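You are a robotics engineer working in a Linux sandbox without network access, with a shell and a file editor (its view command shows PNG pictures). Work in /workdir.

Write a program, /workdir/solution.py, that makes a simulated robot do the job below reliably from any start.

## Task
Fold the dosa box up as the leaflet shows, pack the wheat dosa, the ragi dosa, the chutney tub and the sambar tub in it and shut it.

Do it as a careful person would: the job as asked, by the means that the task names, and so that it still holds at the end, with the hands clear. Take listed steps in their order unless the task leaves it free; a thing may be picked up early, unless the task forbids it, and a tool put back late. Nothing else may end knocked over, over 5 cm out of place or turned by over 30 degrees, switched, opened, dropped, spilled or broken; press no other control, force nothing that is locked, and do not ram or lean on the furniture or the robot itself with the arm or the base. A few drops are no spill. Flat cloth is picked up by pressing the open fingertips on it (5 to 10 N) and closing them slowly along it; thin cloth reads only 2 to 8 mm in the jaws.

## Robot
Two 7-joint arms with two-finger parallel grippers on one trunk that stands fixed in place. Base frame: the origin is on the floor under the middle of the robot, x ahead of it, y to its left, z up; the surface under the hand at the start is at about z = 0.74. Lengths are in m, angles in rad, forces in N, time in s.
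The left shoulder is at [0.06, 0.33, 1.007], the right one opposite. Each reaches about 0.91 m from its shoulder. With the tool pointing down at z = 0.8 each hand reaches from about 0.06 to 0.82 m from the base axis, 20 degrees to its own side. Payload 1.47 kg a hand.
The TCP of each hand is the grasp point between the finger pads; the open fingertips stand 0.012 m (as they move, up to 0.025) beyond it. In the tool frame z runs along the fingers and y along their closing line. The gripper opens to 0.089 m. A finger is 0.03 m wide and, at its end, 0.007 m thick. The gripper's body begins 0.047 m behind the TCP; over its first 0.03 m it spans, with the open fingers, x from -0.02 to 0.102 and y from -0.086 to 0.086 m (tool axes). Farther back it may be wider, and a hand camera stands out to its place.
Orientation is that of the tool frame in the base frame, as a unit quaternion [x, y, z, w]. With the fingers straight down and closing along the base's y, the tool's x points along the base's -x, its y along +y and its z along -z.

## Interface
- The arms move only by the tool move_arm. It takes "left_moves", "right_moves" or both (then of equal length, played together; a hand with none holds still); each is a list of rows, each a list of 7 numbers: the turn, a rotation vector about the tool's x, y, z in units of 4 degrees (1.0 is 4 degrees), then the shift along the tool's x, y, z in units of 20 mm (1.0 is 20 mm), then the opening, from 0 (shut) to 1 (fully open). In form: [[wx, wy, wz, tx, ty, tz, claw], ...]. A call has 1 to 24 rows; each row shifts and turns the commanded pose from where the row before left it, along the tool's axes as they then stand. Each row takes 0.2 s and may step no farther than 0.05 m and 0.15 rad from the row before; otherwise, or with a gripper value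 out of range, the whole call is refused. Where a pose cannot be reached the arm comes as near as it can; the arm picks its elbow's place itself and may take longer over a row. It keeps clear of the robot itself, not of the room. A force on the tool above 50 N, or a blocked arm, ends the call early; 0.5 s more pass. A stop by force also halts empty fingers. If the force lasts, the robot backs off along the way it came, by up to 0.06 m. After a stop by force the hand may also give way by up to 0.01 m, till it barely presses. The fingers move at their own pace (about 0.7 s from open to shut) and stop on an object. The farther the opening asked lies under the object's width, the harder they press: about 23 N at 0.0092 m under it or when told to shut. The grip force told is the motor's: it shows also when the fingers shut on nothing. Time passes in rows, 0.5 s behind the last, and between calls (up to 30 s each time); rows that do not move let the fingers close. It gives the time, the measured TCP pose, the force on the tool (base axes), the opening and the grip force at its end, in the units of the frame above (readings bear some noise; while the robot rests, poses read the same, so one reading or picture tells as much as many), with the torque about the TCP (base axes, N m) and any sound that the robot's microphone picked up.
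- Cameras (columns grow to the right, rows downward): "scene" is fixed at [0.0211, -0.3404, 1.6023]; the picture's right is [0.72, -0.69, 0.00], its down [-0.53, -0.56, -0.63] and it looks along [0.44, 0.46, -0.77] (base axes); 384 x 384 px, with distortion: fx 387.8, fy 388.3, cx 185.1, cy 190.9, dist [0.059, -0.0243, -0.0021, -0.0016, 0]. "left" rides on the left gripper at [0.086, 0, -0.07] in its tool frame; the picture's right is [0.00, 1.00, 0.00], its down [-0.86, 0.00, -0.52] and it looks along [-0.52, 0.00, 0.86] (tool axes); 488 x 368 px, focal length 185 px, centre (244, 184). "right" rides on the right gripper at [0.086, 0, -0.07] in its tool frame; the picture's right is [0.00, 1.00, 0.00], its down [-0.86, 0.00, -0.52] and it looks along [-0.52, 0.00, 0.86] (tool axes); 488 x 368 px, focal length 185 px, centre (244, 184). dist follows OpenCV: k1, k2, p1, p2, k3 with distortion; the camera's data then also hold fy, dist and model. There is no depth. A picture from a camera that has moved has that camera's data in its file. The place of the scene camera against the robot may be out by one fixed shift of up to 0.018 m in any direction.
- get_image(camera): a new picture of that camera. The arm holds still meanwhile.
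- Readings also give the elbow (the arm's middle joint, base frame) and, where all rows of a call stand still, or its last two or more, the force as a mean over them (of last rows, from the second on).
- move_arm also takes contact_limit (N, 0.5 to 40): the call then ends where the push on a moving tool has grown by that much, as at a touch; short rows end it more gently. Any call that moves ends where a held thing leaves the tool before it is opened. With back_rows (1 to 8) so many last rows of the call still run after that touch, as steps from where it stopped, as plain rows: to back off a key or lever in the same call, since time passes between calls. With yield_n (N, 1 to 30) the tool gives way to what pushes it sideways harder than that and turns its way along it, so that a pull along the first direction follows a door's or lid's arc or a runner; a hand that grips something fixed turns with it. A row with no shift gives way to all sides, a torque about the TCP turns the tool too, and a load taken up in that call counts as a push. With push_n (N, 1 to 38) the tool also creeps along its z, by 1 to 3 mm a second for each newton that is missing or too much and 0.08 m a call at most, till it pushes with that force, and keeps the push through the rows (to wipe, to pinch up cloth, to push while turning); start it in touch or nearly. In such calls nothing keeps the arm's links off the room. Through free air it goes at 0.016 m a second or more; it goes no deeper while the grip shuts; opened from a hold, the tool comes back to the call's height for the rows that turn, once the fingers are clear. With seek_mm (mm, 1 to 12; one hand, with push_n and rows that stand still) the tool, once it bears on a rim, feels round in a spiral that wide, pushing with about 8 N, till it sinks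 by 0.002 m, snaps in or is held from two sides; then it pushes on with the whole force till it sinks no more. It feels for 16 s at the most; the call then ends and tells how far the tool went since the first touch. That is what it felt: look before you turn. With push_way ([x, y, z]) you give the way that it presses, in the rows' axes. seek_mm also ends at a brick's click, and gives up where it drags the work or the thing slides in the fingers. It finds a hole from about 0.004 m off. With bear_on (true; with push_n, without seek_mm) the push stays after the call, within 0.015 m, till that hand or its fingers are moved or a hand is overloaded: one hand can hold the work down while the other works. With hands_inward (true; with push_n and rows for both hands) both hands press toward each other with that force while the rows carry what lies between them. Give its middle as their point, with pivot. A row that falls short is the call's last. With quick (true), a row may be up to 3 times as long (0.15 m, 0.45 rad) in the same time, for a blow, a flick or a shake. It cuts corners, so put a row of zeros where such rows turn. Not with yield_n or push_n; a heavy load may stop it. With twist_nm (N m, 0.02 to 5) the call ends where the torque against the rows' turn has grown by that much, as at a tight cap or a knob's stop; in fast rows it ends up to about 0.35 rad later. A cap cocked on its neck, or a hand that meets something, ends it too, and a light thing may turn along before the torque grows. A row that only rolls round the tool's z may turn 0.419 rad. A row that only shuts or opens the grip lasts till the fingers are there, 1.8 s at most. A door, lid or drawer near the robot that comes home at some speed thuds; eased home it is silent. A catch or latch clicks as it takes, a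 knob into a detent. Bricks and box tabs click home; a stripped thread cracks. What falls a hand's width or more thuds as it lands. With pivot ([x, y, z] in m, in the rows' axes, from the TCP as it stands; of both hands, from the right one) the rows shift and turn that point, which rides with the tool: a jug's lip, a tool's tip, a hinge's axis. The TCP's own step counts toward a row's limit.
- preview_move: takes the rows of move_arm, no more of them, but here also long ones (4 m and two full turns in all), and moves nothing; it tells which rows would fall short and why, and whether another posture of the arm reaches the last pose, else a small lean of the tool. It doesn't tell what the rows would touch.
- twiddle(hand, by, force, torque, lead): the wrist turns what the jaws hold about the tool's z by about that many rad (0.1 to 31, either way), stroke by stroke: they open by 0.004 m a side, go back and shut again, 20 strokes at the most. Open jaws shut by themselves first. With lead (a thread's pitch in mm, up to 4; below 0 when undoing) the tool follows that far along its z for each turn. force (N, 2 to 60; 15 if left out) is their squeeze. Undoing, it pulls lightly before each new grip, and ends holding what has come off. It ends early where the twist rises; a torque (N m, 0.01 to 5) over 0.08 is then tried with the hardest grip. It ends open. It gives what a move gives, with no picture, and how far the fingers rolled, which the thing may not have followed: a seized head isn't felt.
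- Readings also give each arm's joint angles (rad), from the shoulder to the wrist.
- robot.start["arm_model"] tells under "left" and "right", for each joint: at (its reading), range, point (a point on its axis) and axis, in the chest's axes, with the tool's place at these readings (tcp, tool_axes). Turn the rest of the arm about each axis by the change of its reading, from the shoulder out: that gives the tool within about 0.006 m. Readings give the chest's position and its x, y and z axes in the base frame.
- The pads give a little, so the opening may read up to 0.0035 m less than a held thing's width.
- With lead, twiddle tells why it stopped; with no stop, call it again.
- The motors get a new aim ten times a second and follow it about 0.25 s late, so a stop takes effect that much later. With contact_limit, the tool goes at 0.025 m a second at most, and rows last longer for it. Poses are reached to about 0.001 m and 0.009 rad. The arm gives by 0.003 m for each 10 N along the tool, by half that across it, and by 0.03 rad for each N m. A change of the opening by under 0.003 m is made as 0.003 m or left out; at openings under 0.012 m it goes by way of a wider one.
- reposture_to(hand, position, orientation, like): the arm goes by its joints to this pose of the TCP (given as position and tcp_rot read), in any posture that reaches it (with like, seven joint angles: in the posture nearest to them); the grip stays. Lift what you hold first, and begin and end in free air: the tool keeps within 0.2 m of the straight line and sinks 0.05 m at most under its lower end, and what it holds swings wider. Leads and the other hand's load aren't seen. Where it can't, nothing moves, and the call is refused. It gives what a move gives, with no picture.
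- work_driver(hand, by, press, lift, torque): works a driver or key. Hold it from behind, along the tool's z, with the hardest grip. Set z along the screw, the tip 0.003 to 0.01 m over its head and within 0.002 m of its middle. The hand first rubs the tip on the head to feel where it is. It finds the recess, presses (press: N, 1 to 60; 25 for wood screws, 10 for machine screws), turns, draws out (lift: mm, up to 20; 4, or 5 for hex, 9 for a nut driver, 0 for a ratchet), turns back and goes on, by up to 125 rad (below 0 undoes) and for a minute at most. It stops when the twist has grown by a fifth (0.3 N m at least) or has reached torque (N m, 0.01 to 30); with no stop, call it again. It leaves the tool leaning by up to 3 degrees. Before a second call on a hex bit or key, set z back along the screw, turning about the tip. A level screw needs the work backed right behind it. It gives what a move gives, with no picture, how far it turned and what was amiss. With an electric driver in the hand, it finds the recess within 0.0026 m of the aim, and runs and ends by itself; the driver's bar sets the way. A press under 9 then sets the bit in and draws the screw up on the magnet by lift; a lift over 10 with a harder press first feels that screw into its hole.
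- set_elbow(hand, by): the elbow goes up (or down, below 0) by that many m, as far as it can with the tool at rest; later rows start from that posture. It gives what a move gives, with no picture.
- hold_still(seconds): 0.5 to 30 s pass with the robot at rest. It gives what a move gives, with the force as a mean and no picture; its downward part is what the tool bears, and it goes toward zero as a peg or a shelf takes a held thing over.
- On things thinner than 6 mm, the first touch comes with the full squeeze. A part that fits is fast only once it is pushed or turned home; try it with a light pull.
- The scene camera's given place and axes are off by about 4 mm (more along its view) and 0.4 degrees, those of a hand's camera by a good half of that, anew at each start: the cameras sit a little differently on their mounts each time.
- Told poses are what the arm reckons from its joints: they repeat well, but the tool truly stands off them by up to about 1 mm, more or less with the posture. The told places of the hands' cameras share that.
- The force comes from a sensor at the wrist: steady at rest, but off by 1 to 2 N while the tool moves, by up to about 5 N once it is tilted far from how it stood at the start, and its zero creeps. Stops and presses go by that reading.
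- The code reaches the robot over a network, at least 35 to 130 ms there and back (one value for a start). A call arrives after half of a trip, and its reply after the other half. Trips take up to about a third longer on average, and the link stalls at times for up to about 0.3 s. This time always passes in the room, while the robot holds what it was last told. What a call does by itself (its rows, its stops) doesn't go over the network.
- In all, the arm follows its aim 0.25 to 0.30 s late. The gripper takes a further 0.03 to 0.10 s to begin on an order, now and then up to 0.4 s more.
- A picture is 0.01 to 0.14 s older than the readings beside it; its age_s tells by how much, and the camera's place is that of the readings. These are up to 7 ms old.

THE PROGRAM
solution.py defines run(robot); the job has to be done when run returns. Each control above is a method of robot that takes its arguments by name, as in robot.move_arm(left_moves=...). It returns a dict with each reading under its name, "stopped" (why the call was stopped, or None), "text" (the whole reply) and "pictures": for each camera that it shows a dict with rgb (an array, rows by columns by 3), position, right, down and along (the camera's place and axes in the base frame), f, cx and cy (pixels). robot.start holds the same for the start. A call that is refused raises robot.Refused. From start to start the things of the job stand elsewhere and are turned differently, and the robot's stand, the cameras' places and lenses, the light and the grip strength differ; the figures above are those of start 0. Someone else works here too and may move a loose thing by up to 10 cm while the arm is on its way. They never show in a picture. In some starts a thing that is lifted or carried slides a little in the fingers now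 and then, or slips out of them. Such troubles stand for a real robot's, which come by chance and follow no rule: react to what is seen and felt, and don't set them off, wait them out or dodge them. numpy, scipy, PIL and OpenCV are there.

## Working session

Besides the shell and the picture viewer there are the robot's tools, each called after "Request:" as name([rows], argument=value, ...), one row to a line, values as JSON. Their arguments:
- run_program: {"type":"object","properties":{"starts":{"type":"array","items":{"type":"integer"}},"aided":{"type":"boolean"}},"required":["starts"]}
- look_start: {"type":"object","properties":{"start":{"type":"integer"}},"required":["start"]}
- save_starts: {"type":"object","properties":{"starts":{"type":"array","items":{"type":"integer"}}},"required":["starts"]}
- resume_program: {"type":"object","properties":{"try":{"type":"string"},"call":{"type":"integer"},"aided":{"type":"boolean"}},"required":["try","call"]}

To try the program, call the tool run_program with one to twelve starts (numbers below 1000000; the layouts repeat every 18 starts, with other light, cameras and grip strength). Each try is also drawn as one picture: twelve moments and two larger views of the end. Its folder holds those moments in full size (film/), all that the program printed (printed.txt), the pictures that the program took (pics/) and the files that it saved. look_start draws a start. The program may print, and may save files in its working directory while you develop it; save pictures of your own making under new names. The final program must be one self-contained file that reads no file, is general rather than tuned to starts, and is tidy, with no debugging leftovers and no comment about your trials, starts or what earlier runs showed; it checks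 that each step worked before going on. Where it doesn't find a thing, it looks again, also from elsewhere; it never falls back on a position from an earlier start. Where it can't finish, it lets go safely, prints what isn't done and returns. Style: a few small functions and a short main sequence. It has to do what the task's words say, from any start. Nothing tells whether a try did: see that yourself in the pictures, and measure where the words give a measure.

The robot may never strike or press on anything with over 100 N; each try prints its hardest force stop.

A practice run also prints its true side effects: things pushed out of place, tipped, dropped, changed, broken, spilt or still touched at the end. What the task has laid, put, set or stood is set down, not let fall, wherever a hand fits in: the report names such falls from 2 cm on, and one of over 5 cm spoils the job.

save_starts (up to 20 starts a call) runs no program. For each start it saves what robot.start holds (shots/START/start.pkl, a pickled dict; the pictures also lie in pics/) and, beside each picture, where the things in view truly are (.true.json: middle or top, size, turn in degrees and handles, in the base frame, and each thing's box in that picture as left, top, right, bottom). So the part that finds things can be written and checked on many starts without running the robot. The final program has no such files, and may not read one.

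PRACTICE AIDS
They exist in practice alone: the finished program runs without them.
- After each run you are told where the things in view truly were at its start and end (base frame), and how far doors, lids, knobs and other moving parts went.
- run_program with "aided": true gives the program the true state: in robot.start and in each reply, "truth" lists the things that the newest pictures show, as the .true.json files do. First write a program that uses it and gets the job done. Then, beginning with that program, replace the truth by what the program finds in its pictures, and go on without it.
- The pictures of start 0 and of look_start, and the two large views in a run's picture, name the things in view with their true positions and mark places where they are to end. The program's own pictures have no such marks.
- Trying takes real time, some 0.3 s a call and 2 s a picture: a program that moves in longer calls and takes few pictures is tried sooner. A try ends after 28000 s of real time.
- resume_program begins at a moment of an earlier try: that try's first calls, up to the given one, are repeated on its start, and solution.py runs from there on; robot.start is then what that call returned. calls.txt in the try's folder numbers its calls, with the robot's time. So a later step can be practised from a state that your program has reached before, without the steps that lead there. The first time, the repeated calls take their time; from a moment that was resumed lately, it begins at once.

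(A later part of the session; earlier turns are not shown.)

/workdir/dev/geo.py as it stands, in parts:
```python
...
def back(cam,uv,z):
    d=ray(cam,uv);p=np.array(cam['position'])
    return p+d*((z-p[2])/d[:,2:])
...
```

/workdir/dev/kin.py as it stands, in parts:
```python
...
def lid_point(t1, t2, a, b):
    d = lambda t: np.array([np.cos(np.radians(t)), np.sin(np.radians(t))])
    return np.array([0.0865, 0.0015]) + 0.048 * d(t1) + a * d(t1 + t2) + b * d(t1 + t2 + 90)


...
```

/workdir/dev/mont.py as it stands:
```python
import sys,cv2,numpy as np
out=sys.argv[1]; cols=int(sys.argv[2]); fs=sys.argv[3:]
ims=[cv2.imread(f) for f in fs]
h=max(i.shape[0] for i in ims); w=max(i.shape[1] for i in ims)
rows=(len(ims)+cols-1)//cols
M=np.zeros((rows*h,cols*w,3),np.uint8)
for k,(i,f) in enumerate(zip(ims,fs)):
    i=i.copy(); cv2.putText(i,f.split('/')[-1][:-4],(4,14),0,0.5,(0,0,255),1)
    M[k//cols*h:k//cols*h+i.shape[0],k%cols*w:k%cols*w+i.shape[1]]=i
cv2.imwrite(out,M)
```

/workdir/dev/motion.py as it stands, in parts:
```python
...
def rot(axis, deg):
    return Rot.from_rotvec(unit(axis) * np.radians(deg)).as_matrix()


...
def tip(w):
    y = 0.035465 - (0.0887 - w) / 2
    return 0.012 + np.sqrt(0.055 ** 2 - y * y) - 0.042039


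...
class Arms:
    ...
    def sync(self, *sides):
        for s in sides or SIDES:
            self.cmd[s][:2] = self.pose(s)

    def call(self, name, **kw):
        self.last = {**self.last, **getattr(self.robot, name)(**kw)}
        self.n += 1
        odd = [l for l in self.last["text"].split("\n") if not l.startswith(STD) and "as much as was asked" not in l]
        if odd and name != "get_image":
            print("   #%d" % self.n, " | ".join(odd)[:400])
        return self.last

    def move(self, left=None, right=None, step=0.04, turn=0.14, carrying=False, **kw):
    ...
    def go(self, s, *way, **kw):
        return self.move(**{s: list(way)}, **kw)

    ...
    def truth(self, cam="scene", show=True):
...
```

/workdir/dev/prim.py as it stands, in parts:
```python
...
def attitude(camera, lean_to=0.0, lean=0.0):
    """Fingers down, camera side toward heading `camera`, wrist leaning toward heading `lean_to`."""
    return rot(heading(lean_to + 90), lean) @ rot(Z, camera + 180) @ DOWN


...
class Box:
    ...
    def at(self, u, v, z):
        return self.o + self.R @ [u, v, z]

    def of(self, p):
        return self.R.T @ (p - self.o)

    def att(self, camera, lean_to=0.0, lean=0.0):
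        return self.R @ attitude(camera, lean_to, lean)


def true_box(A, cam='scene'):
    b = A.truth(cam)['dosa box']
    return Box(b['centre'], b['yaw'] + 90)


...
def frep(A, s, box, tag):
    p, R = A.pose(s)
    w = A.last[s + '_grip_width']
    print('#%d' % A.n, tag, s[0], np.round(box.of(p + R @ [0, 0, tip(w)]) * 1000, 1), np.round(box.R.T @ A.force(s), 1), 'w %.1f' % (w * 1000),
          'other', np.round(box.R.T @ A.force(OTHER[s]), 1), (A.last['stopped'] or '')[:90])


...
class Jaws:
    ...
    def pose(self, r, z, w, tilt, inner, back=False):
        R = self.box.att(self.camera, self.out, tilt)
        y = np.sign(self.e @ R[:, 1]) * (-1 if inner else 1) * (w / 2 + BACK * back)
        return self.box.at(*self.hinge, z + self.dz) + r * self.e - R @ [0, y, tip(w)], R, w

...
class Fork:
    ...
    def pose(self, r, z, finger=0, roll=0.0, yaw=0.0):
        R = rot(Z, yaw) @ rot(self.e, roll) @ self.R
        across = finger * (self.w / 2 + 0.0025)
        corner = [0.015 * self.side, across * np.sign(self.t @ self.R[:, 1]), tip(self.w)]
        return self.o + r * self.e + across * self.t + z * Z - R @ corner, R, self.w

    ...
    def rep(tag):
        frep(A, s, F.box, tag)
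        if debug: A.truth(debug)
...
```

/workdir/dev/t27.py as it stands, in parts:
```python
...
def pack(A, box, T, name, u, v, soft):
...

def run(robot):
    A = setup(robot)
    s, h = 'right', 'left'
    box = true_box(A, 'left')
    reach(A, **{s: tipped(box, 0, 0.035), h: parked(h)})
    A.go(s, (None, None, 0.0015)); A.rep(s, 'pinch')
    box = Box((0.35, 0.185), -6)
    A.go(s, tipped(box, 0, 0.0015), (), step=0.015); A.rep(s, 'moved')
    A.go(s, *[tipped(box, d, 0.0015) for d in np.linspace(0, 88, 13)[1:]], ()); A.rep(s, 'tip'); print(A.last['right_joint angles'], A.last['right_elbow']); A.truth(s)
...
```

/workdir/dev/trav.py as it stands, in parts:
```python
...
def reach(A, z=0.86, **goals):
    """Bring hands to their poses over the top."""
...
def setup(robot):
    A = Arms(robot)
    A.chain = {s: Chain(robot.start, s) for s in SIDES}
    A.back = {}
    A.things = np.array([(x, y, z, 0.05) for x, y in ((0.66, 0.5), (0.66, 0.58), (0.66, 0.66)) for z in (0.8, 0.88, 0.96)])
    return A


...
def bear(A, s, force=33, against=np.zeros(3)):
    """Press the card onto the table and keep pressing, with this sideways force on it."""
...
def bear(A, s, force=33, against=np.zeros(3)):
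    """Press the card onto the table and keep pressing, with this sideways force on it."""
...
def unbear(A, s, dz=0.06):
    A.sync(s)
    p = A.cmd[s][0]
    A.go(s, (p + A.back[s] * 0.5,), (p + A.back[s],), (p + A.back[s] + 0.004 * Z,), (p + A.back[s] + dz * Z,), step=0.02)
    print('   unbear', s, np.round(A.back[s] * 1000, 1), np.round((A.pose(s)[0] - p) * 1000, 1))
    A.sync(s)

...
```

```bash
cd /workdir && python - <<'EOF'
s=open('/workdir/dev/t27.py').read()
open('/workdir/dev/trav.py','a').write(s[:s.index('def run(robot)')])
EOF
cat > dev/shut.py <<'EOF'

def hinge_split(phi):
    t1 = min(90, phi - np.interp(phi, (35, 95), (0, 7)))
    return t1, phi - t1


def lid_pose(box, phi, a, lean, w=0.0, v=0.0, du=0.0):
    """The front fingertip on the lid's outer face, a from its hinge."""
    R = box.att(90, 0, lean)
    u, z = lid_point(*hinge_split(phi), a, -0.0015)
    front = -np.sign(R[:, 1] @ box.R[:, 0])
    edge = w / 2 + 0.0055 * np.clip((180 - phi - lean) / 10, 0, 1)
    return box.at(u + du, v, z) - R @ [0, front * edge, tip(w)], R, w


def ridge_pose(box, phi, lean, up, du=0.0):
    R = box.att(90, 0, lean)
    u, z = lid_point(*hinge_split(phi), 0.164, -0.0015)
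    front = -np.sign(R[:, 1] @ box.R[:, 0])
    return box.at(u + du, 0, z) - R @ [0, front * (0.0055 + 0.2 * up), tip(0) - up], R, 0


def shut(A, box):
    s, h = 'left', 'right'
    Rh = box.att(-90, -90, 20)
    H = lambda z: (box.at(-0.05, -0.1015, z) - Rh @ [-0.007, 0, tip(0)], Rh, 0)
    reach(A, 0.92, **{h: H(0.053), s: ridge_pose(box, 28, 22, 0.025, 0.03)})
    bear(A, h, 12)
    A.go(s, *[ridge_pose(box, f, 22, 0.02) for f in (30, 40, 50, 60, 70)], *[lid_pose(box, f, 0.143, 22) for f in (82, 95)], step=0.02)
    frep(A, s, box, 'up'); A.truth(h)
    A.go(s, *[lid_pose(box, f, a, l) for f, a, l in ((108, 0.135, 18), (120, 0.12, 14), (132, 0.1, 10), (144, 0.085, 10))], step=0.015)
    frep(A, s, box, 'over'); A.truth(h)
    unbear(A, h, 0.02)
    A.go(h, (A.cmd[h][0] + box.R @ [-0.03, -0.06, 0.03],))
    A.go(s, lid_pose(box, 152, 0.076, 10), lid_pose(box, 158, 0.072, 10), step=0.01); frep(A, s, box, 'down')
    box = true_box(A, h)
    A.go(s, lid_pose(box, 158, 0.066, 10), lid_pose(box, 158, 0.064, 10, 0.08), lid_pose(box, 158, 0.062, 28, 0.08), lid_pose(box, 159, 0.068, 28, 0.08), step=0.01)
    frep(A, s, box, 'backstop'); A.truth(s)
    p, R = A.pose(s)
    stop = max(box.of(p + R @ [0, k * 0.04, tip(0.08)])[0] for k in (-1, 1)) - 0.088
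    print('stop gap', stop)
    R = box.att(180)
    S = lambda u, z: (box.at(u, 0, z) - R @ [-0.015, 0, tip(0)], R, 0)
    A.go(h, S(-0.13, 0.09)[:1] + (None, 0)); A.rep(h)
    A.go(h, S(-0.13, 0.09), S(-0.115, 0.068)); A.rep(h); A.truth(h)
    A.go(h, S(-0.1, 0.066), S(-0.085, 0.058), (), step=0.005); frep(A, h, box, 'half'); A.truth(s)
    A.go(h, S(-0.0725 + stop, 0.056), (), step=0.005); frep(A, h, box, 'tucked'); A.truth(s)
    A.go(s, lid_pose(box, 170, 0.067, 28, 0.08, du=stop), (), step=0.004); frep(A, s, box, 'entered'); A.truth(s)
    A.go(h, S(-0.09, 0.057), S(-0.12, 0.07), step=0.005); A.truth(s)
    A.go(s, lid_pose(box, 181, 0.067, 28, 0.08, du=stop), (), step=0.004); frep(A, s, box, 'home'); A.truth(s)
    A.go(s, (), (), (), push_n=10, push_way=list(A.cmd[s][1].T @ -Z)); frep(A, s, box, 'pressed'); A.truth(s)
    A.call('hold_still', seconds=3)
    A.sync(s)
    A.go(s, (A.cmd[s][0] + box.R @ [0.01, 0, 0.02],), (A.cmd[s][0] + box.R @ [0.01, 0, 0.08],), step=0.02); A.truth(s)
    A.call('hold_still', seconds=10); A.truth(h)
EOF
cat > dev/t28.py <<'EOF'

def run(robot):
    A = setup(robot)
    s, h = 'left', 'right'
    box = Box((0.35, 0.185), -6)
    A.back[h] = np.array([1.6, 2.9, 11.2]) / 1000
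    H = box.at(0.0865, 0, 0.0015)
    turn = lambda p, d: H + rot(box.R[:, 1], d) @ (p - H) + tip(0) * Z
    top = box.at(-0.03, 0.1015, 0.051)
    reach(A, 0.9, **{s: (turn(top, 44), box.att(90), 0)})
    unbear(A, h, 0.002)
    p, R, _ = A.cmd[h]
    q = p + R[:, 2] * tip(0)
    A.move(left=[(turn(top, d),) for d in (32, 24, 16, 8, 0, 0, 0)],
           right=[(H + rot(box.R[:, 1], -d) @ (q - H) - R[:, 2] * tip(0),) for d in (0, 6, 14, 22, 30, 40, 50)], step=0.01)
    A.move(left=[(A.cmd[s][0] + 0.06 * Z,)], right=[(A.cmd[h][0] + 0.08 * Z - 0.04 * box.R[:, 0],)])
    T = A.truth('right'); T.update(A.truth('scene'))
    box = Box(T['dosa box']['centre'], T['dosa box']['yaw'] + 90)
    pack(A, box, T, 'wheat dosa', 0.008, 0.055, True)
    pack(A, box, T, 'ragi dosa', 0.008, 0.006, True)
    pack(A, box, T, 'chutney tub', 0.04, -0.052, False)
    pack(A, box, T, 'sambar tub', -0.025, -0.052, False)
    box = true_box(A, 'right')
    shut(A, box)
EOF
cat dev/motion.py dev/prim.py dev/kin.py dev/trav.py dev/shut.py dev/t28.py > solution.py
```

```text
(no output)
```

Request:
resume_program(try="039_start0", call=224, aided=true)

```text
start 0: the program crashed; ended at 451 s after 56 calls; force stops 0; side effects: none; picture: runs/040_start0/film.png
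truly, at the start (base frame, m): dosa box middle [0.447, 0.21, 0.741], turned -105.0 degrees; wheat dosa middle [0.412, -0.051, 0.765], turned -161.0 degrees; dosa box inside top [0.448, 0.209, 0.743], turned -105.0 degrees; ragi dosa middle [0.431, -0.118, 0.765], turned -166.0 degrees; chutney tub middle [0.501, -0.195, 0.767], turned -164.0 degrees; sambar tub middle [0.414, -0.221, 0.767], turned -164.0 degrees; dosa box left back ear middle [0.586, 0.302, 0.741], turned to 0.0 degrees (shut 90.0, open 0.0); dosa box back wall middle [0.554, 0.181, 0.741], turned to -0.0 degrees (shut 90.0, open 0.0); dosa box left lid wing middle [0.688, 0.264, 0.741], turned to 0.0 degrees (shut 90.0, open 0.0); dosa box lid middle [0.656, 0.154, 0.741], turned to 0.0 degrees (shut 90.0, open 0.0); dosa box left side middle [0.479, 0.331, 0.741], turned to 0.0 degrees (shut 90.0, open 0.0); parts board middle [0.438, -0.141, 0.745], turned -164.0 degrees; dosa box right back ear middle [0.521, 0.06, 0.741], turned to 0.0 degrees (shut 90.0, open 0.0); dosa box lid flap middle [0.753, 0.127, 0.741], turned to 0.0 degrees (shut 90.0, open 0.0); dosa box right lid wing middle [0.629, 0.041, 0.741], turned to 0.0 degrees (shut 90.0, open 0.0); dosa box right side middle [0.414, 0.088, 0.741], turned to 0.0 degrees (shut 90.0, open 0.0)
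truly, at the end (base frame, m): dosa box middle [0.347, 0.184, 0.741], turned -97.0 degrees; wheat dosa middle [0.361, 0.24, 0.758], turned 173.0 degrees; dosa box inside top [0.348, 0.184, 0.743], turned -97.0 degrees; ragi dosa middle [0.357, 0.19, 0.758], turned 173.0 degrees; chutney tub middle [0.381, 0.128, 0.76], turned -163.0 degrees; sambar tub middle [0.317, 0.135, 0.76], turned -164.0 degrees; dosa box wall top middle [0.264, 0.194, 0.789], turned to 91.3 degrees (shut 90.0, open 0.0); dosa box right side middle [0.334, 0.083, 0.766], turned to 89.9 degrees (shut 90.0, open 0.0); dosa box front wall middle [0.26, 0.195, 0.766], turned to 89.4 degrees (shut 90.0, open 0.0); dosa box right back ear middle [0.423, 0.099, 0.765], turned to 84.8 degrees (shut 90.0, open 0.0); dosa box left side middle [0.359, 0.285, 0.766], turned to 89.3 degrees (shut 90.0, open 0.0); dosa box back wall middle [0.455, 0.171, 0.751], turned to 23.3 degrees (shut 90.0, open 0.0); dosa box left back ear middle [0.442, 0.248, 0.766], turned to 81.8 degrees (shut 90.0, open 0.0); dosa box right lid wing middle [0.536, 0.062, 0.809], turned to 86.0 degrees (shut 90.0, open 0.0); dosa box lid middle [0.552, 0.159, 0.79], turned to -1.8 degrees (shut 90.0, open 0.0); dosa box left lid wing middle [0.56, 0.256, 0.809], turned to 88.7 degrees (shut 90.0, open 0.0)
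truly, parts that move: dosa box left back ear turns from 90 (shut) to 0 (open) degrees: 0 at the start, 0 to 89.2 on the way, 81.8 at the end; dosa box back wall turns from 90 (shut) to 0 (open) degrees: -0 at the start, -0.1 to 85.4 on the way, 23.3 at the end; dosa box left lid wing turns from 90 (shut) to 0 (open) degrees: 0 at the start, 0 to 151.8 on the way, 88.7 at the end; dosa box lid turns from 90 (shut) to 0 (open) degrees: 0 at the start, -1.8 to 1 on the way, -1.8 at the end; dosa box left side turns from 90 (shut) to 0 (open) degrees: 0 at the start, 0 to 90 on the way, 89.3 at the end; dosa box right back ear turns from 90 (shut) to 0 (open) degrees: 0 at the start, 0 to 89.3 on the way, 84.8 at the end; dosa box lid flap turns from 90 (shut) to 0 (open) degrees: 0 at the start, 0 to 118.5 on the way, 59.5 at the end; dosa box right lid wing turns from 90 (shut) to 0 (open) degrees: 0 at the start, 0 to 147.2 on the way, 86 at the end
   reach l t=364
   unbear right [ 1.6  2.9 11.2] [0.3 0.2 0.2]
   truth ([0.347, 0.184, 0.741], -97.0, 0) bw=23 fw=89 iw=88 lbe=82 ls=89 l=-2 rbe=85 rlw=86 rs=90 wt=91
   truth ([0.347, 0.184, 0.741], -97.0, 0) bw=23 fw=89 iw=88 lbe=82 ls=89 l=-2 lf=60 rbe=85 rlw=86 rs=90 wt=91
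   reach rl t=383
wheat dosa ask 30.3 lifted 0.0319 2.9 [ 0.   0.  -0.7]
set [ 0.2 -0.2 -0.8]
   reach r t=399
ragi dosa ask 30.3 lifted 0.0319 4.0 [ 0.  0. -1.]
set [ 0.2 -0.1 -0.6]
   reach r t=416
chutney tub ask 44.2 lifted 0.0487 9.2 [ 0.1  0.1 -0.7]
set [ 0.2  0.  -0.3]
   reach r t=435
sambar tub ask 47.3 lifted 0.0499 16.6 [ 0.1  0.2 -0.7]
set [ 0.  -0.1 -0.8]
   truth ([0.347, 0.184, 0.741], -97.0, 0) bw=23 fw=89 lbe=82 llw=89 ls=89 l=-2 rbe=85 rlw=86 rs=90 wt=91
Traceback (most recent call last):
  File "solution.py", line 827, in run
    shut(A, box)
    ~~~~^^^^^^^^
  File "solution.py", line 775, in shut
    reach(A, 0.92, **{h: H(0.053), s: ridge_pose(box, 28, 22, 0.025, 0.03)})
    ~~~~~^^^^^^^^^^^^^^^^^^^^^^^^^^^^^^^^^^^^^^^^^^^^^^^^^^^^^^^^^^^^^^^^^^^
  File "solution.py", line 581, in reach
    way = route(A, s, now[s], q, things)
  File "solution.py", line 562, in route
    a, b = np.r_[park[:6], q0[6]], np.r_[park[:6], q1[6]]
                                                   ~~^^^
TypeError: 'NoneType' object is not subscriptable
```

```bash
cd /workdir && python - <<'EOF'
s=open('/workdir/dev/shut.py').read()
s=s.replace("reach(A, 0.92, **{h: H(0.053), s: ridge_pose(box, 28, 22, 0.025, 0.03)})","reach(A, 0.9, **{h: H(0.053), s: ridge_pose(box, 21, 8, 0.03, 0.035)})")
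s=s.replace("*[ridge_pose(box, f, 22, 0.02) for f in (30, 40, 50, 60, 70)]","*[ridge_pose(box, *f) for f in ((21, 12, 0.03), (27, 15, 0.027), (33, 18, 0.024), (41, 22, 0.02), (50, 22, 0.02), (60, 22, 0.02), (70, 22, 0.02))]")
open('/workdir/dev/shut.py','w').write(s)
EOF
cat > dev/t29.py <<'EOF'

def run(robot):
    A = setup(robot)
    box = true_box(A, 'right')
    shut(A, box)
EOF
cat dev/motion.py dev/prim.py dev/kin.py dev/trav.py dev/shut.py dev/t29.py > solution.py; tail -4 runs/040_start0/calls.txt
```

```text
277 448.8 s move_arm
278 449.8 s move_arm
279 449.9 s get_image
280 450.9 s move_arm
```

Request:
resume_program(try="040_start0", call=279, aided=true)

```text
start 0: the program ran to its end; ended at 507 s after 36 calls; force stops 0; side effects: dosa box lid is still touched; picture: runs/041_start0/film.png
truly, at the start (base frame, m): dosa box middle [0.447, 0.21, 0.741], turned -105.0 degrees; wheat dosa middle [0.412, -0.051, 0.765], turned -161.0 degrees; dosa box inside top [0.448, 0.209, 0.743], turned -105.0 degrees; ragi dosa middle [0.431, -0.118, 0.765], turned -166.0 degrees; chutney tub middle [0.501, -0.195, 0.767], turned -164.0 degrees; sambar tub middle [0.414, -0.221, 0.767], turned -164.0 degrees; dosa box left back ear middle [0.586, 0.302, 0.741], turned to 0.0 degrees (shut 90.0, open 0.0); dosa box back wall middle [0.554, 0.181, 0.741], turned to -0.0 degrees (shut 90.0, open 0.0); dosa box left lid wing middle [0.688, 0.264, 0.741], turned to 0.0 degrees (shut 90.0, open 0.0); dosa box lid middle [0.656, 0.154, 0.741], turned to 0.0 degrees (shut 90.0, open 0.0); dosa box left side middle [0.479, 0.331, 0.741], turned to 0.0 degrees (shut 90.0, open 0.0); parts board middle [0.438, -0.141, 0.745], turned -164.0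 degrees; dosa box right back ear middle [0.521, 0.06, 0.741], turned to 0.0 degrees (shut 90.0, open 0.0); dosa box lid flap middle [0.753, 0.127, 0.741], turned to 0.0 degrees (shut 90.0, open 0.0); dosa box right lid wing middle [0.629, 0.041, 0.741], turned to 0.0 degrees (shut 90.0, open 0.0); dosa box right side middle [0.414, 0.088, 0.741], turned to 0.0 degrees (shut 90.0, open 0.0)
truly, at the end (base frame, m): dosa box middle [0.325, 0.232, 0.741], turned -125.0 degrees; wheat dosa middle [0.364, 0.275, 0.758], turned 145.0 degrees; dosa box inside top [0.326, 0.231, 0.743], turned -125.0 degrees; ragi dosa middle [0.338, 0.231, 0.758], turned 145.0 degrees; chutney tub middle [0.329, 0.164, 0.76], turned 170.0 degrees; sambar tub middle [0.274, 0.2, 0.76], turned 169.0 degrees; dosa box lid middle [0.382, 0.191, 0.86], turned to 47.8 degrees (shut 90.0, open 0.0); dosa box right front ear middle [0.215, 0.221, 0.766], turned to 89.6 degrees (shut 90.0, open 0.0); dosa box left lid wing middle [0.423, 0.282, 0.855], turned to 88.6 degrees (shut 90.0, open 0.0); dosa box back wall middle [0.403, 0.177, 0.764], turned to 67.6 degrees (shut 90.0, open 0.0); dosa box lid flap middle [0.338, 0.222, 0.939], turned to 46.6 degrees (shut 90.0, open 0.0); dosa box wall top middle [0.257, 0.28, 0.789], turned to 91.3 degrees (shut 90.0, open 0.0); dosa box right side middle [0.266, 0.149, 0.766], turned to 89.8 degrees (shut 90.0, open 0.0); dosa box right lid wing middle [0.311, 0.122, 0.855], turned to 86.1 degrees (shut 90.0, open 0.0); dosa box left back ear middle [0.437, 0.244, 0.766], turned to 87.9 degrees (shut 90.0, open 0.0); dosa box front wall middle [0.254, 0.282, 0.766], turned to 89.4 degrees (shut 90.0, open 0.0)
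truly, parts that move: dosa box left back ear turns from 90 (shut) to 0 (open) degrees: 0 at the start, 0 to 90 on the way, 87.9 at the end; dosa box back wall turns from 90 (shut) to 0 (open) degrees: -0 at the start, -0 to 90.5 on the way, 67.6 at the end; dosa box left lid wing turns from 90 (shut) to 0 (open) degrees: 0 at the start, 0 to 88.7 on the way, 88.6 at the end; dosa box lid turns from 90 (shut) to 0 (open) degrees: 0 at the start, -2.3 to 69 on the way, 47.8 at the end; dosa box left side turns from 90 (shut) to 0 (open) degrees: 0 at the start, 0 to 89.3 on the way, 89.3 at the end; dosa box right back ear turns from 90 (shut) to 0 (open) degrees: 0 at the start, 0 to 90 on the way, 88.1 at the end; dosa box lid flap turns from 90 (shut) to 0 (open) degrees: 0 at the start, 0 to 64.1 on the way, 46.6 at the end; dosa box right lid wing turns from 90 (shut) to 0 (open) degrees: 0 at the start, 0 to 87.7 on the way, 86.1 at the end
h ([0.344, 0.184, 0.741], -97.0, 0) bw=90 lbe=90 llw=89 ls=89 l=66 lf=60 rbe=90 rlw=88 rs=90 wt=91
#15 backstop l [58.6  0.7 55.4] [0.8 0.6 1.1] w 80.0 other [-0.1 -0.1  0.5] 
   truth ([0.327, 0.186, 0.741], -97.0, 0) bw=90 fw=89 lbe=90 llw=89 ls=89 l=63 lf=60 rlw=88 rs=90 wt=91
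stop gap 0.006003129680805477
#17  r p [0.2    0.2025 0.8558] err [-0.1  0.8  1.3] [-0.  -0.2  0. ] F [-0.1  0.2  1.3] w 0.0 17.9
   #18 right hand out of reach, approached as far as the arm can: row 6 (row 6: the arm would meet the robot's body; short by 0.0 m and 0.14 rad)
#18  r p [0.1999 0.2017 0.8558] err [0. 0. 0.] [0. 0. 0.] F [-0.1 -0.2  0.4] w 0.0 18.0
   truth ([0.323, 0.23, 0.741], -124.0, 0) bw=86 fw=89 lbe=89 llw=89 ls=89 l=59 lf=60 rfe=90 rlw=88 rs=90 wt=91
   #20 right hand out of reach, approached as far as the arm can: row 1 (row 1: the arm would meet the robot's body; short by 0.005 m and 0.122 rad)
#20 half r [-143.6    5.    91.6] [-0.3 -0.3  0.3] w 0.0 other [ 0.6 -0.5  1.4] 
   truth ([0.323, 0.23, 0.741], -124.0, 0) bw=86 fw=89 lbe=89 llw=89 ls=89 l=58 lf=60 rfe=90 rlw=88 rs=90 wt=91
   #22 right hand out of reach, approached as far as the arm can: row 1 (row 1: the arm would meet the robot's body; short by 0.005 m and 0.07 rad)
#22 tucked r [-143.6    5.    91.6] [-0.1 -0.4  0.3] w 0.0 other [ 0.6 -0.6  1.3] 
   truth ([0.323, 0.23, 0.741], -124.0, 0) bw=86 fw=89 lbe=89 llw=89 ls=89 l=58 lf=60 rfe=90 rlw=88 rs=90 wt=91
#24 entered l [63.8 -0.8 50.1] [-0.  -1.5 12.8] w 83.1 other [-2.4 -1.1 -0.9] 
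   truth ([0.323, 0.23, 0.741], -124.0, 0) bw=83 fw=89 lbe=89 llw=89 ls=89 l=65 lf=50 rfe=90 rlw=88 rs=90 wt=91
   #26 right hand out of reach, approached as far as the arm can: row 1 (row 1: the arm would meet the robot's body; short by 0.005 m and 0.087 rad)
   truth ([0.323, 0.23, 0.741], -124.0, 0) bw=83 fw=89 lbe=89 llw=89 ls=89 l=65 lf=50 rfe=90 rlw=88 rs=90 wt=91
#28 home l [64.5  0.4 44.5] [-1.   0.1 27.8] w 87.1 other [-6.2 -2.2  0.2] 
   truth ([0.323, 0.23, 0.741], -124.0, 0) bw=84 fw=89 lbe=89 llw=89 ls=89 l=69 lf=32 rfe=90 rlw=88 rs=90 wt=91
#30 pressed l [64.   0.3 46.7] [ 1.4  0.1 13.5] w 83.1 other [-4.8 -2.6  0.5] 
   truth ([0.324, 0.23, 0.741], -125.0, 0) bw=84 fw=89 lbe=89 llw=89 ls=89 l=68 lf=34 rfe=90 rlw=88 rs=90 wt=91
   truth ([0.325, 0.232, 0.741], -125.0, 0) bw=68 fw=89 lbe=88 llw=89 ls=89 l=48 lf=47 rfe=90 rlw=86 rs=90 wt=91
   truth ([0.325, 0.232, 0.741], -125.0, 0) bw=68 fw=89 lbe=88 llw=89 l=48 lf=47 rbe=88 rfe=90 rlw=86 rs=90 wt=91
```

```bash
cd /workdir && head -12 runs/041_start0/printed.txt | cut -c1-200; ls runs/041_start0/pics | grep png; python dev/mont.py /tmp/m.png 3 $(ls runs/041_start0/pics/*.png | grep -v 000_ | sed -n '2,7p')
```

```text
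   truth ([0.347, 0.184, 0.741], -97.0, 0) bw=23 fw=89 iw=88 lbe=82 ls=89 l=-2 rbe=85 rlw=86 rs=90 wt=91
   reach rl t=461
   bear right [-0.2  0.8 12.5] [-1.5 -2.2 -4.6]
#7 up l [ 81.8  -0.1 189.8] [ 0.4 -0.2 -0.1] w 0.0 other [-2.5 -0.8 13.6] 
   truth ([0.344, 0.184, 0.741], -97.0, 0) bw=88 fw=89 iw=88 llw=89 l=7 lf=60 rbe=89 rlw=86 rs=90 wt=91
#9 over l [23.2  0.4 98.8] [ 0.3 -0.7  1.5] w 0.0 other [-2.6 -0.8 13.7] 
   truth ([0.344, 0.184, 0.741], -97.0, 0) bw=90 fw=89 iw=88 lbe=90 llw=89 l=52 lf=60 rlw=88 rs=90 wt=91
   unbear right [0.9 1.8 4.1] [ 1.1 -1.1 16.6]
#13 down l [25.6  0.5 76.6] [-0.6 -0.3  2. ] w 0.0 other [-0.1 -0.1  0.5] 
   truth ([0.344, 0.184, 0.741], -97.0, 0) bw=90 lbe=90 llw=89 ls=89 l=66 lf=60 rbe=90 rlw=88 rs=90 wt=91
#15 backstop l [58.6  0.7 55.4] [0.8 0.6 1.1] w 80.0 other [-0.1 -0.1  0.5] 
   truth ([0.327, 0.186, 0.741], -97.0, 0) bw=90 fw=89 lbe=90 llw=89 ls=89 l=63 lf=60 rlw=88 rs=90 wt=91
332_right.png
333_right.png
340_right.png
343_right.png
347_right.png
349_left.png
352_right.png
354_left.png
356_left.png
358_left.png
360_left.png
362_left.png
364_left.png
367_left.png
370_right.png
```

View /tmp/m.png

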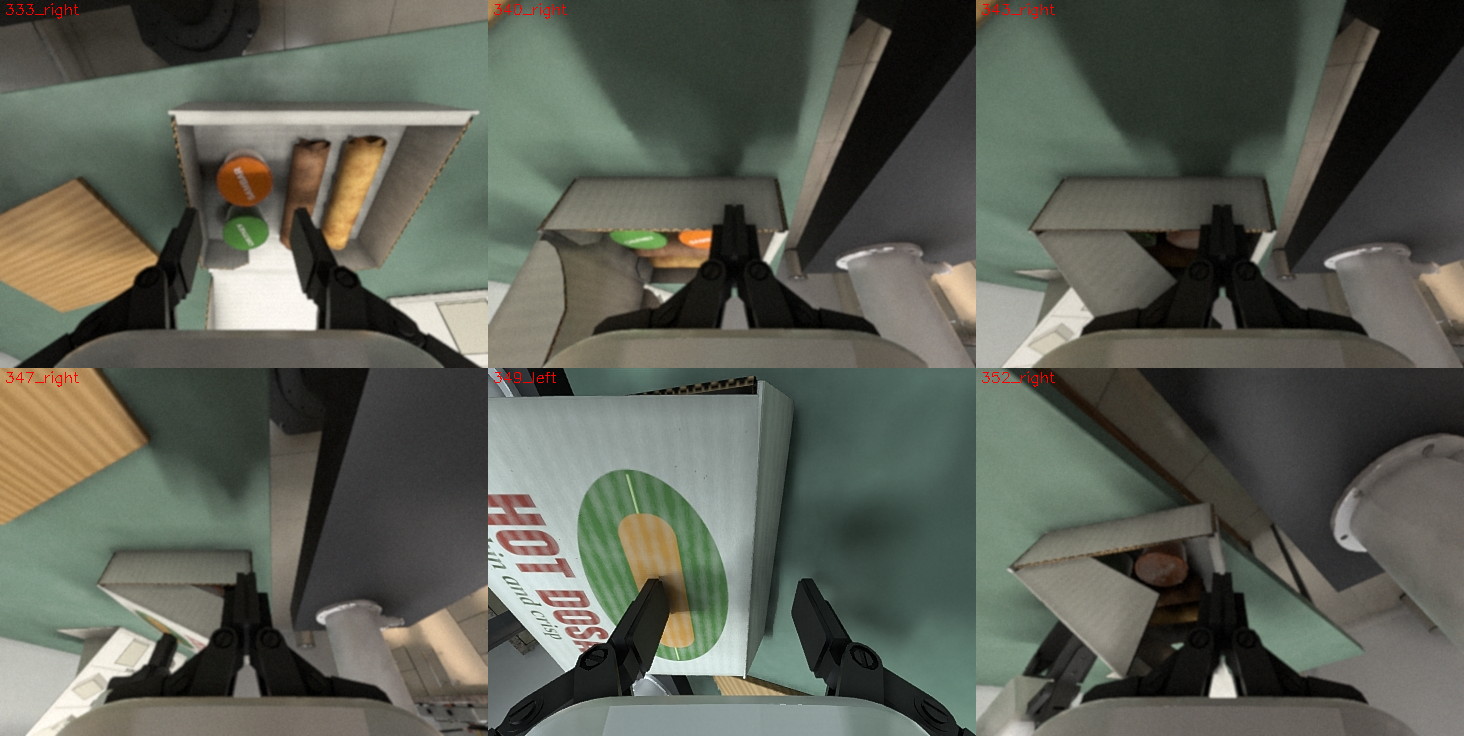

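```bash
cd /workdir
python - <<'EOF'
s=open('/workdir/dev/shut.py').read()
s=s[:s.index('def shut(A, box)')]+'''def shut(A, box):
    s, h = 'left', 'right'
    R = box.att(180)
    S = lambda u, z: (box.at(u, 0, z) - R @ [-0.015, 0, tip(0)], R, 0)
    reach(A, 0.9, **{h: S(-0.095, 0.035), s: ridge_pose(box, 21, 8, 0.03, 0.035)})
    print(A.last['right_joint angles'])
    for dx in (0.02, 0.04, 0.06, 0.08):
        print(dx, A.robot.preview_move(right_moves=[[0, 0, 0, dx / 0.02, 0, -1.5, 0]])['text'][:150].replace('\\n', ' '))
    A.go(h, S(-0.089, 0.035))
    A.go(s, *[ridge_pose(box, *f) for f in ((21, 12, 0.03), (27, 15, 0.027), (33, 18, 0.024), (41, 22, 0.02), (50, 22, 0.02), (60, 22, 0.02), (70, 22, 0.02))],
         *[lid_pose(box, f, 0.143, 22) for f in (82, 95)], step=0.02)
    frep(A, s, box, 'up'); A.truth(h)
    A.go(s, lid_pose(box, 108, 0.135, 22, 0.08), lid_pose(box, 122, 0.115, 22, 0.08), step=0.008)
    frep(A, s, box, 'over'); A.truth(h)
    A.go(h, S(-0.1, 0.045), S(-0.118, 0.068))
    A.go(s, *[lid_pose(box, *f, 0.08) for f in ((132, 0.095, 22), (144, 0.07, 22), (152, 0.06, 26), (158, 0.06, 28), (159, 0.068, 28))], step=0.008)
    frep(A, s, box, 'backstop'); A.truth(s)
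    p, Q = A.pose(s)
    stop = max(box.of(p + Q @ [0, k * 0.04, tip(0.08)])[0] for k in (-1, 1)) - 0.088
    print('stop gap', stop)
    A.go(h, S(-0.1, 0.066), S(-0.085, 0.058), (), step=0.005); frep(A, h, box, 'half'); A.truth(s)
    A.go(h, S(-0.0725 + stop, 0.056), (), step=0.005); frep(A, h, box, 'tucked'); A.truth(h)
    A.go(s, lid_pose(box, 170, 0.067 + stop, 28, 0.08, du=stop), (), step=0.004); frep(A, s, box, 'entered'); A.truth(h)
    A.go(h, S(-0.09, 0.057), S(-0.115, 0.07), step=0.005); A.truth(h)
    A.go(s, lid_pose(box, 181, 0.067 + stop, 28, 0.08, du=stop), (), step=0.004); frep(A, s, box, 'home'); A.truth(s)
    A.go(s, (), (), (), push_n=10, push_way=list(A.cmd[s][1].T @ -Z)); frep(A, s, box, 'pressed'); A.truth(s)
    A.call('hold_still', seconds=3)
    A.sync(s)
    A.go(s, (A.cmd[s][0] + box.R @ [0.005, 0, 0.02],), (A.cmd[s][0] + box.R @ [0.01, 0, 0.08],), step=0.02); A.truth(s)
    A.call('hold_still', seconds=10); A.truth(h)
'''
open('/workdir/dev/shut.py','w').write(s)
EOF
cat dev/motion.py dev/prim.py dev/kin.py dev/trav.py dev/shut.py dev/t29.py > solution.py
```

```text
(no output)
```

Request:
resume_program(try="040_start0", call=279, aided=true)

```text
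start 0: the program crashed; ended at 453 s after 4 calls; force stops 0; side effects: none; picture: runs/042_start0/film.png
truly, at the start (base frame, m): dosa box middle [0.447, 0.21, 0.741], turned -105.0 degrees; wheat dosa middle [0.412, -0.051, 0.765], turned -161.0 degrees; dosa box inside top [0.448, 0.209, 0.743], turned -105.0 degrees; ragi dosa middle [0.431, -0.118, 0.765], turned -166.0 degrees; chutney tub middle [0.501, -0.195, 0.767], turned -164.0 degrees; sambar tub middle [0.414, -0.221, 0.767], turned -164.0 degrees; dosa box left back ear middle [0.586, 0.302, 0.741], turned to 0.0 degrees (shut 90.0, open 0.0); dosa box back wall middle [0.554, 0.181, 0.741], turned to -0.0 degrees (shut 90.0, open 0.0); dosa box left lid wing middle [0.688, 0.264, 0.741], turned to 0.0 degrees (shut 90.0, open 0.0); dosa box lid middle [0.656, 0.154, 0.741], turned to 0.0 degrees (shut 90.0, open 0.0); dosa box left side middle [0.479, 0.331, 0.741], turned to 0.0 degrees (shut 90.0, open 0.0); parts board middle [0.438, -0.141, 0.745], turned -164.0 degrees; dosa box right back ear middle [0.521, 0.06, 0.741], turned to 0.0 degrees (shut 90.0, open 0.0); dosa box lid flap middle [0.753, 0.127, 0.741], turned to 0.0 degrees (shut 90.0, open 0.0); dosa box right lid wing middle [0.629, 0.041, 0.741], turned to 0.0 degrees (shut 90.0, open 0.0); dosa box right side middle [0.414, 0.088, 0.741], turned to 0.0 degrees (shut 90.0, open 0.0)
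truly, at the end (base frame, m): dosa box middle [0.347, 0.184, 0.741], turned -97.0 degrees; wheat dosa middle [0.361, 0.241, 0.758], turned 173.0 degrees; dosa box inside top [0.348, 0.184, 0.743], turned -97.0 degrees; ragi dosa middle [0.358, 0.191, 0.758], turned 172.0 degrees; chutney tub middle [0.38, 0.128, 0.76], turned -163.0 degrees; sambar tub middle [0.316, 0.135, 0.76], turned -164.0 degrees; dosa box wall top middle [0.264, 0.194, 0.789], turned to 91.3 degrees (shut 90.0, open 0.0); dosa box front wall middle [0.26, 0.195, 0.766], turned to 89.4 degrees (shut 90.0, open 0.0); dosa box inner wall middle [0.268, 0.194, 0.766], turned to 87.8 degrees (shut 90.0, open 0.0); dosa box left side middle [0.359, 0.285, 0.766], turned to 89.3 degrees (shut 90.0, open 0.0); dosa box right side middle [0.334, 0.083, 0.766], turned to 89.9 degrees (shut 90.0, open 0.0); dosa box right back ear middle [0.423, 0.099, 0.765], turned to 84.8 degrees (shut 90.0, open 0.0); dosa box left back ear middle [0.442, 0.248, 0.766], turned to 81.8 degrees (shut 90.0, open 0.0); dosa box back wall middle [0.455, 0.171, 0.751], turned to 23.3 degrees (shut 90.0, open 0.0); dosa box left lid wing middle [0.56, 0.256, 0.809], turned to 88.7 degrees (shut 90.0, open 0.0); dosa box lid middle [0.552, 0.159, 0.79], turned to -1.8 degrees (shut 90.0, open 0.0)
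truly, parts that move: dosa box left back ear turns from 90 (shut) to 0 (open) degrees: 0 at the start, 0 to 81.8 on the way, 81.8 at the end; dosa box back wall turns from 90 (shut) to 0 (open) degrees: -0 at the start, -0 to 23.3 on the way, 23.3 at the end; dosa box left lid wing turns from 90 (shut) to 0 (open) degrees: 0 at the start, 0 to 88.7 on the way, 88.7 at the end; dosa box lid turns from 90 (shut) to 0 (open) degrees: 0 at the start, -1.8 to 0 on the way, -1.8 at the end; dosa box left side turns from 90 (shut) to 0 (open) degrees: 0 at the start, 0 to 89.3 on the way, 89.3 at the end; dosa box right back ear turns from 90 (shut) to 0 (open) degrees: 0 at the start, 0 to 84.8 on the way, 84.8 at the end; dosa box lid flap turns from 90 (shut) to 0 (open) degrees: 0 at the start, 0 to 0 on the way, 0 at the end; dosa box right lid wing turns from 90 (shut) to 0 (open) degrees: 0 at the start, 0 to 86 on the way, 86 at the end
   truth ([0.347, 0.184, 0.741], -97.0, 0) bw=23 fw=89 iw=88 lbe=82 ls=89 l=-2 rbe=85 rlw=86 rs=90 wt=91
Traceback (most recent call last):
  File "solution.py", line 805, in run
    shut(A, box)
    ~~~~^^^^^^^^
  File "solution.py", line 775, in shut
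    reach(A, 0.9, **{h: S(-0.095, 0.035), s: ridge_pose(box, 21, 8, 0.03, 0.035)})
    ~~~~~^^^^^^^^^^^^^^^^^^^^^^^^^^^^^^^^^^^^^^^^^^^^^^^^^^^^^^^^^^^^^^^^^^^^^^^^^
  File "solution.py", line 592, in reach
    A.call("reposture_to", hand=s, position=points[-1].tolist(), orientation=Rot.from_matrix(R).as_quat().tolist(), like=q.tolist())
    ~~~~~~^^^^^^^^^^^^^^^^^^^^^^^^^^^^^^^^^^^^^^^^^^^^^^^^^^^^^^^^^^^^^^^^^^^^^^^^^^^^^^^^^^^^^^^^^^^^^^^^^^^^^^^^^^^^^^^^^^^^^^^^^^
  File "solution.py", line 55, in call
    self.last = {**self.last, **getattr(self.robot, name)(**kw)}
                                ~~~~~~~~~~~~~~~~~~~~~~~~~^^^^^^
Refused: it found no way there; nothing moved
```

```bash
cd /workdir && cat > dev/t30.py <<'EOF'

def pv(A, s, p, R):
    p0, R0 = A.pose(s)
    row = [*map(float, np.degrees(Rot.from_matrix(R0.T @ R).as_rotvec()) / 4), *map(float, R0.T @ (p - p0) / 0.02), 0.0]
    return A.robot.preview_move(**{s + '_moves': [row]})['text'].replace('\n', ' ')


def run(robot):
    A = setup(robot)
    seen = {}
    for cam, lean in ((174, 0), (174, -12), (140, 0), (100, 0)):
        for z in (0.8, 0.9):
            out = []
            for y in (0.12, 0.18, 0.24):
                r = ''
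                for x in (0.19, 0.21, 0.23, 0.25, 0.27, 0.29):
                    t = pv(A, 'right', np.array([x, y, z]), attitude(cam, cam, lean))
                    k = re.sub(r'[\d.]+', '#', t)
                    r += str(seen.setdefault(k, len(seen)))
                out.append(r)
            print(cam, lean, z, out)
    for k, v in seen.items():
        print(v, k[:300])
EOF
cat dev/motion.py dev/prim.py dev/kin.py dev/trav.py dev/shut.py dev/t30.py > solution.py
```

```text
(no output)
```

Request:
resume_program(try="040_start0", call=279, aided=true)

```text
start 0: the program ran to its end; ended at 461 s after 144 calls; force stops 0; side effects: none; picture: runs/043_start0/film.png
truly, at the start (base frame, m): dosa box middle [0.447, 0.21, 0.741], turned -105.0 degrees; wheat dosa middle [0.412, -0.051, 0.765], turned -161.0 degrees; dosa box inside top [0.448, 0.209, 0.743], turned -105.0 degrees; ragi dosa middle [0.431, -0.118, 0.765], turned -166.0 degrees; chutney tub middle [0.501, -0.195, 0.767], turned -164.0 degrees; sambar tub middle [0.414, -0.221, 0.767], turned -164.0 degrees; dosa box left back ear middle [0.586, 0.302, 0.741], turned to 0.0 degrees (shut 90.0, open 0.0); dosa box back wall middle [0.554, 0.181, 0.741], turned to -0.0 degrees (shut 90.0, open 0.0); dosa box left lid wing middle [0.688, 0.264, 0.741], turned to 0.0 degrees (shut 90.0, open 0.0); dosa box lid middle [0.656, 0.154, 0.741], turned to 0.0 degrees (shut 90.0, open 0.0); dosa box left side middle [0.479, 0.331, 0.741], turned to 0.0 degrees (shut 90.0, open 0.0); parts board middle [0.438, -0.141, 0.745], turned -164.0 degrees; dosa box right back ear middle [0.521, 0.06, 0.741], turned to 0.0 degrees (shut 90.0, open 0.0); dosa box lid flap middle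 [0.753, 0.127, 0.741], turned to 0.0 degrees (shut 90.0, open 0.0); dosa box right lid wing middle [0.629, 0.041, 0.741], turned to 0.0 degrees (shut 90.0, open 0.0); dosa box right side middle [0.414, 0.088, 0.741], turned to 0.0 degrees (shut 90.0, open 0.0)
truly, at the end (base frame, m): dosa box middle [0.347, 0.184, 0.741], turned -97.0 degrees; wheat dosa middle [0.361, 0.241, 0.758], turned 173.0 degrees; dosa box inside top [0.348, 0.184, 0.743], turned -97.0 degrees; ragi dosa middle [0.358, 0.191, 0.758], turned 172.0 degrees; chutney tub middle [0.38, 0.128, 0.76], turned -163.0 degrees; sambar tub middle [0.316, 0.135, 0.76], turned -164.0 degrees; dosa box wall top middle [0.264, 0.194, 0.789], turned to 91.3 degrees (shut 90.0, open 0.0); dosa box right side middle [0.334, 0.083, 0.766], turned to 89.9 degrees (shut 90.0, open 0.0); dosa box inner wall middle [0.268, 0.194, 0.766], turned to 87.8 degrees (shut 90.0, open 0.0); dosa box front wall middle [0.26, 0.195, 0.766], turned to 89.4 degrees (shut 90.0, open 0.0); dosa box right back ear middle [0.423, 0.099, 0.765], turned to 84.8 degrees (shut 90.0, open 0.0); dosa box back wall middle [0.455, 0.171, 0.751], turned to 23.3 degrees (shut 90.0, open 0.0); dosa box left side middle [0.359, 0.285, 0.766], turned to 89.3 degrees (shut 90.0, open 0.0); dosa box left back ear middle [0.442, 0.248, 0.766], turned to 81.8 degrees (shut 90.0, open 0.0); dosa box right lid wing middle [0.536, 0.062, 0.809], turned to 86.0 degrees (shut 90.0, open 0.0); dosa box lid middle [0.552, 0.159, 0.79], turned to -1.8 degrees (shut 90.0, open 0.0)
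truly, parts that move: dosa box left back ear turns from 90 (shut) to 0 (open) degrees: 0 at the start, 0 to 81.8 on the way, 81.8 at the end; dosa box back wall turns from 90 (shut) to 0 (open) degrees: -0 at the start, -0 to 23.3 on the way, 23.3 at the end; dosa box left lid wing turns from 90 (shut) to 0 (open) degrees: 0 at the start, 0 to 0 on the way, 0 at the end; dosa box lid turns from 90 (shut) to 0 (open) degrees: 0 at the start, -1.8 to 0 on the way, -1.8 at the end; dosa box left side turns from 90 (shut) to 0 (open) degrees: 0 at the start, 0 to 89.3 on the way, 89.3 at the end; dosa box right back ear turns from 90 (shut) to 0 (open) degrees: 0 at the start, 0 to 84.8 on the way, 84.8 at the end; dosa box lid flap turns from 90 (shut) to 0 (open) degrees: 0 at the start, 0 to 0 on the way, 0 at the end; dosa box right lid wing turns from 90 (shut) to 0 (open) degrees: 0 at the start, 0 to 86 on the way, 86 at the end
174 0 0.8 ['000000', '000000', '000000']
174 0 0.9 ['000000', '100000', '112000']
174 -12 0.8 ['000000', '000000', '000000']
174 -12 0.9 ['000000', '200000', '120000']
140 0 0.8 ['000000', '000000', '300000']
140 0 0.9 ['000000', '220000', '220000']
100 0 0.8 ['000000', '000000', '000000']
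100 0 0.9 ['000000', '000000', '000000']
0 every row is in reach
1 right hand would fall short: row # (row #: the arm would meet the other arm; short by # m and # rad; no clear posture reaches the last pose from here; it does with the tool turned by [#, #, #] rad about the base axes)
2 right hand would fall short: row # (row #: the arm would meet the other arm; short by # m and # rad; no clear posture reaches the last pose from here; it does with the tool turned by [-#, #, #] rad about the base axes)
3 right hand would fall short: row # (row #: the arm would meet the robot's body; short by # m and # rad; no clear posture reaches the last pose from here; it does with the tool turned by [-#, #, #] rad about the base axes)
```

```bash
cd /workdir && tail -4 runs/042_start0/calls.txt; python - <<'EOF'
s=open('/workdir/dev/shut.py').read()
a=s.index("    reach(A, 0.9, **{h: S(-0.095"); b=s.index("    A.go(h, S(-0.089, 0.035))")
s=s[:a]+"    A.go(h, S(-0.097, 0.075), S(-0.095, 0.035), step=0.02)\n    reach(A, 0.9, **{s: ridge_pose(box, 21, 8, 0.03, 0.035)})\n"+s[b:]
open('/workdir/dev/shut.py','w').write(s)
EOF
cat dev/motion.py dev/prim.py dev/kin.py dev/trav.py dev/shut.py dev/t29.py > solution.py
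```

```text
279 450.8 s get_image
280 450.9 s get_image
281 451.9 s move_arm
282 453.4 s reposture_to
```

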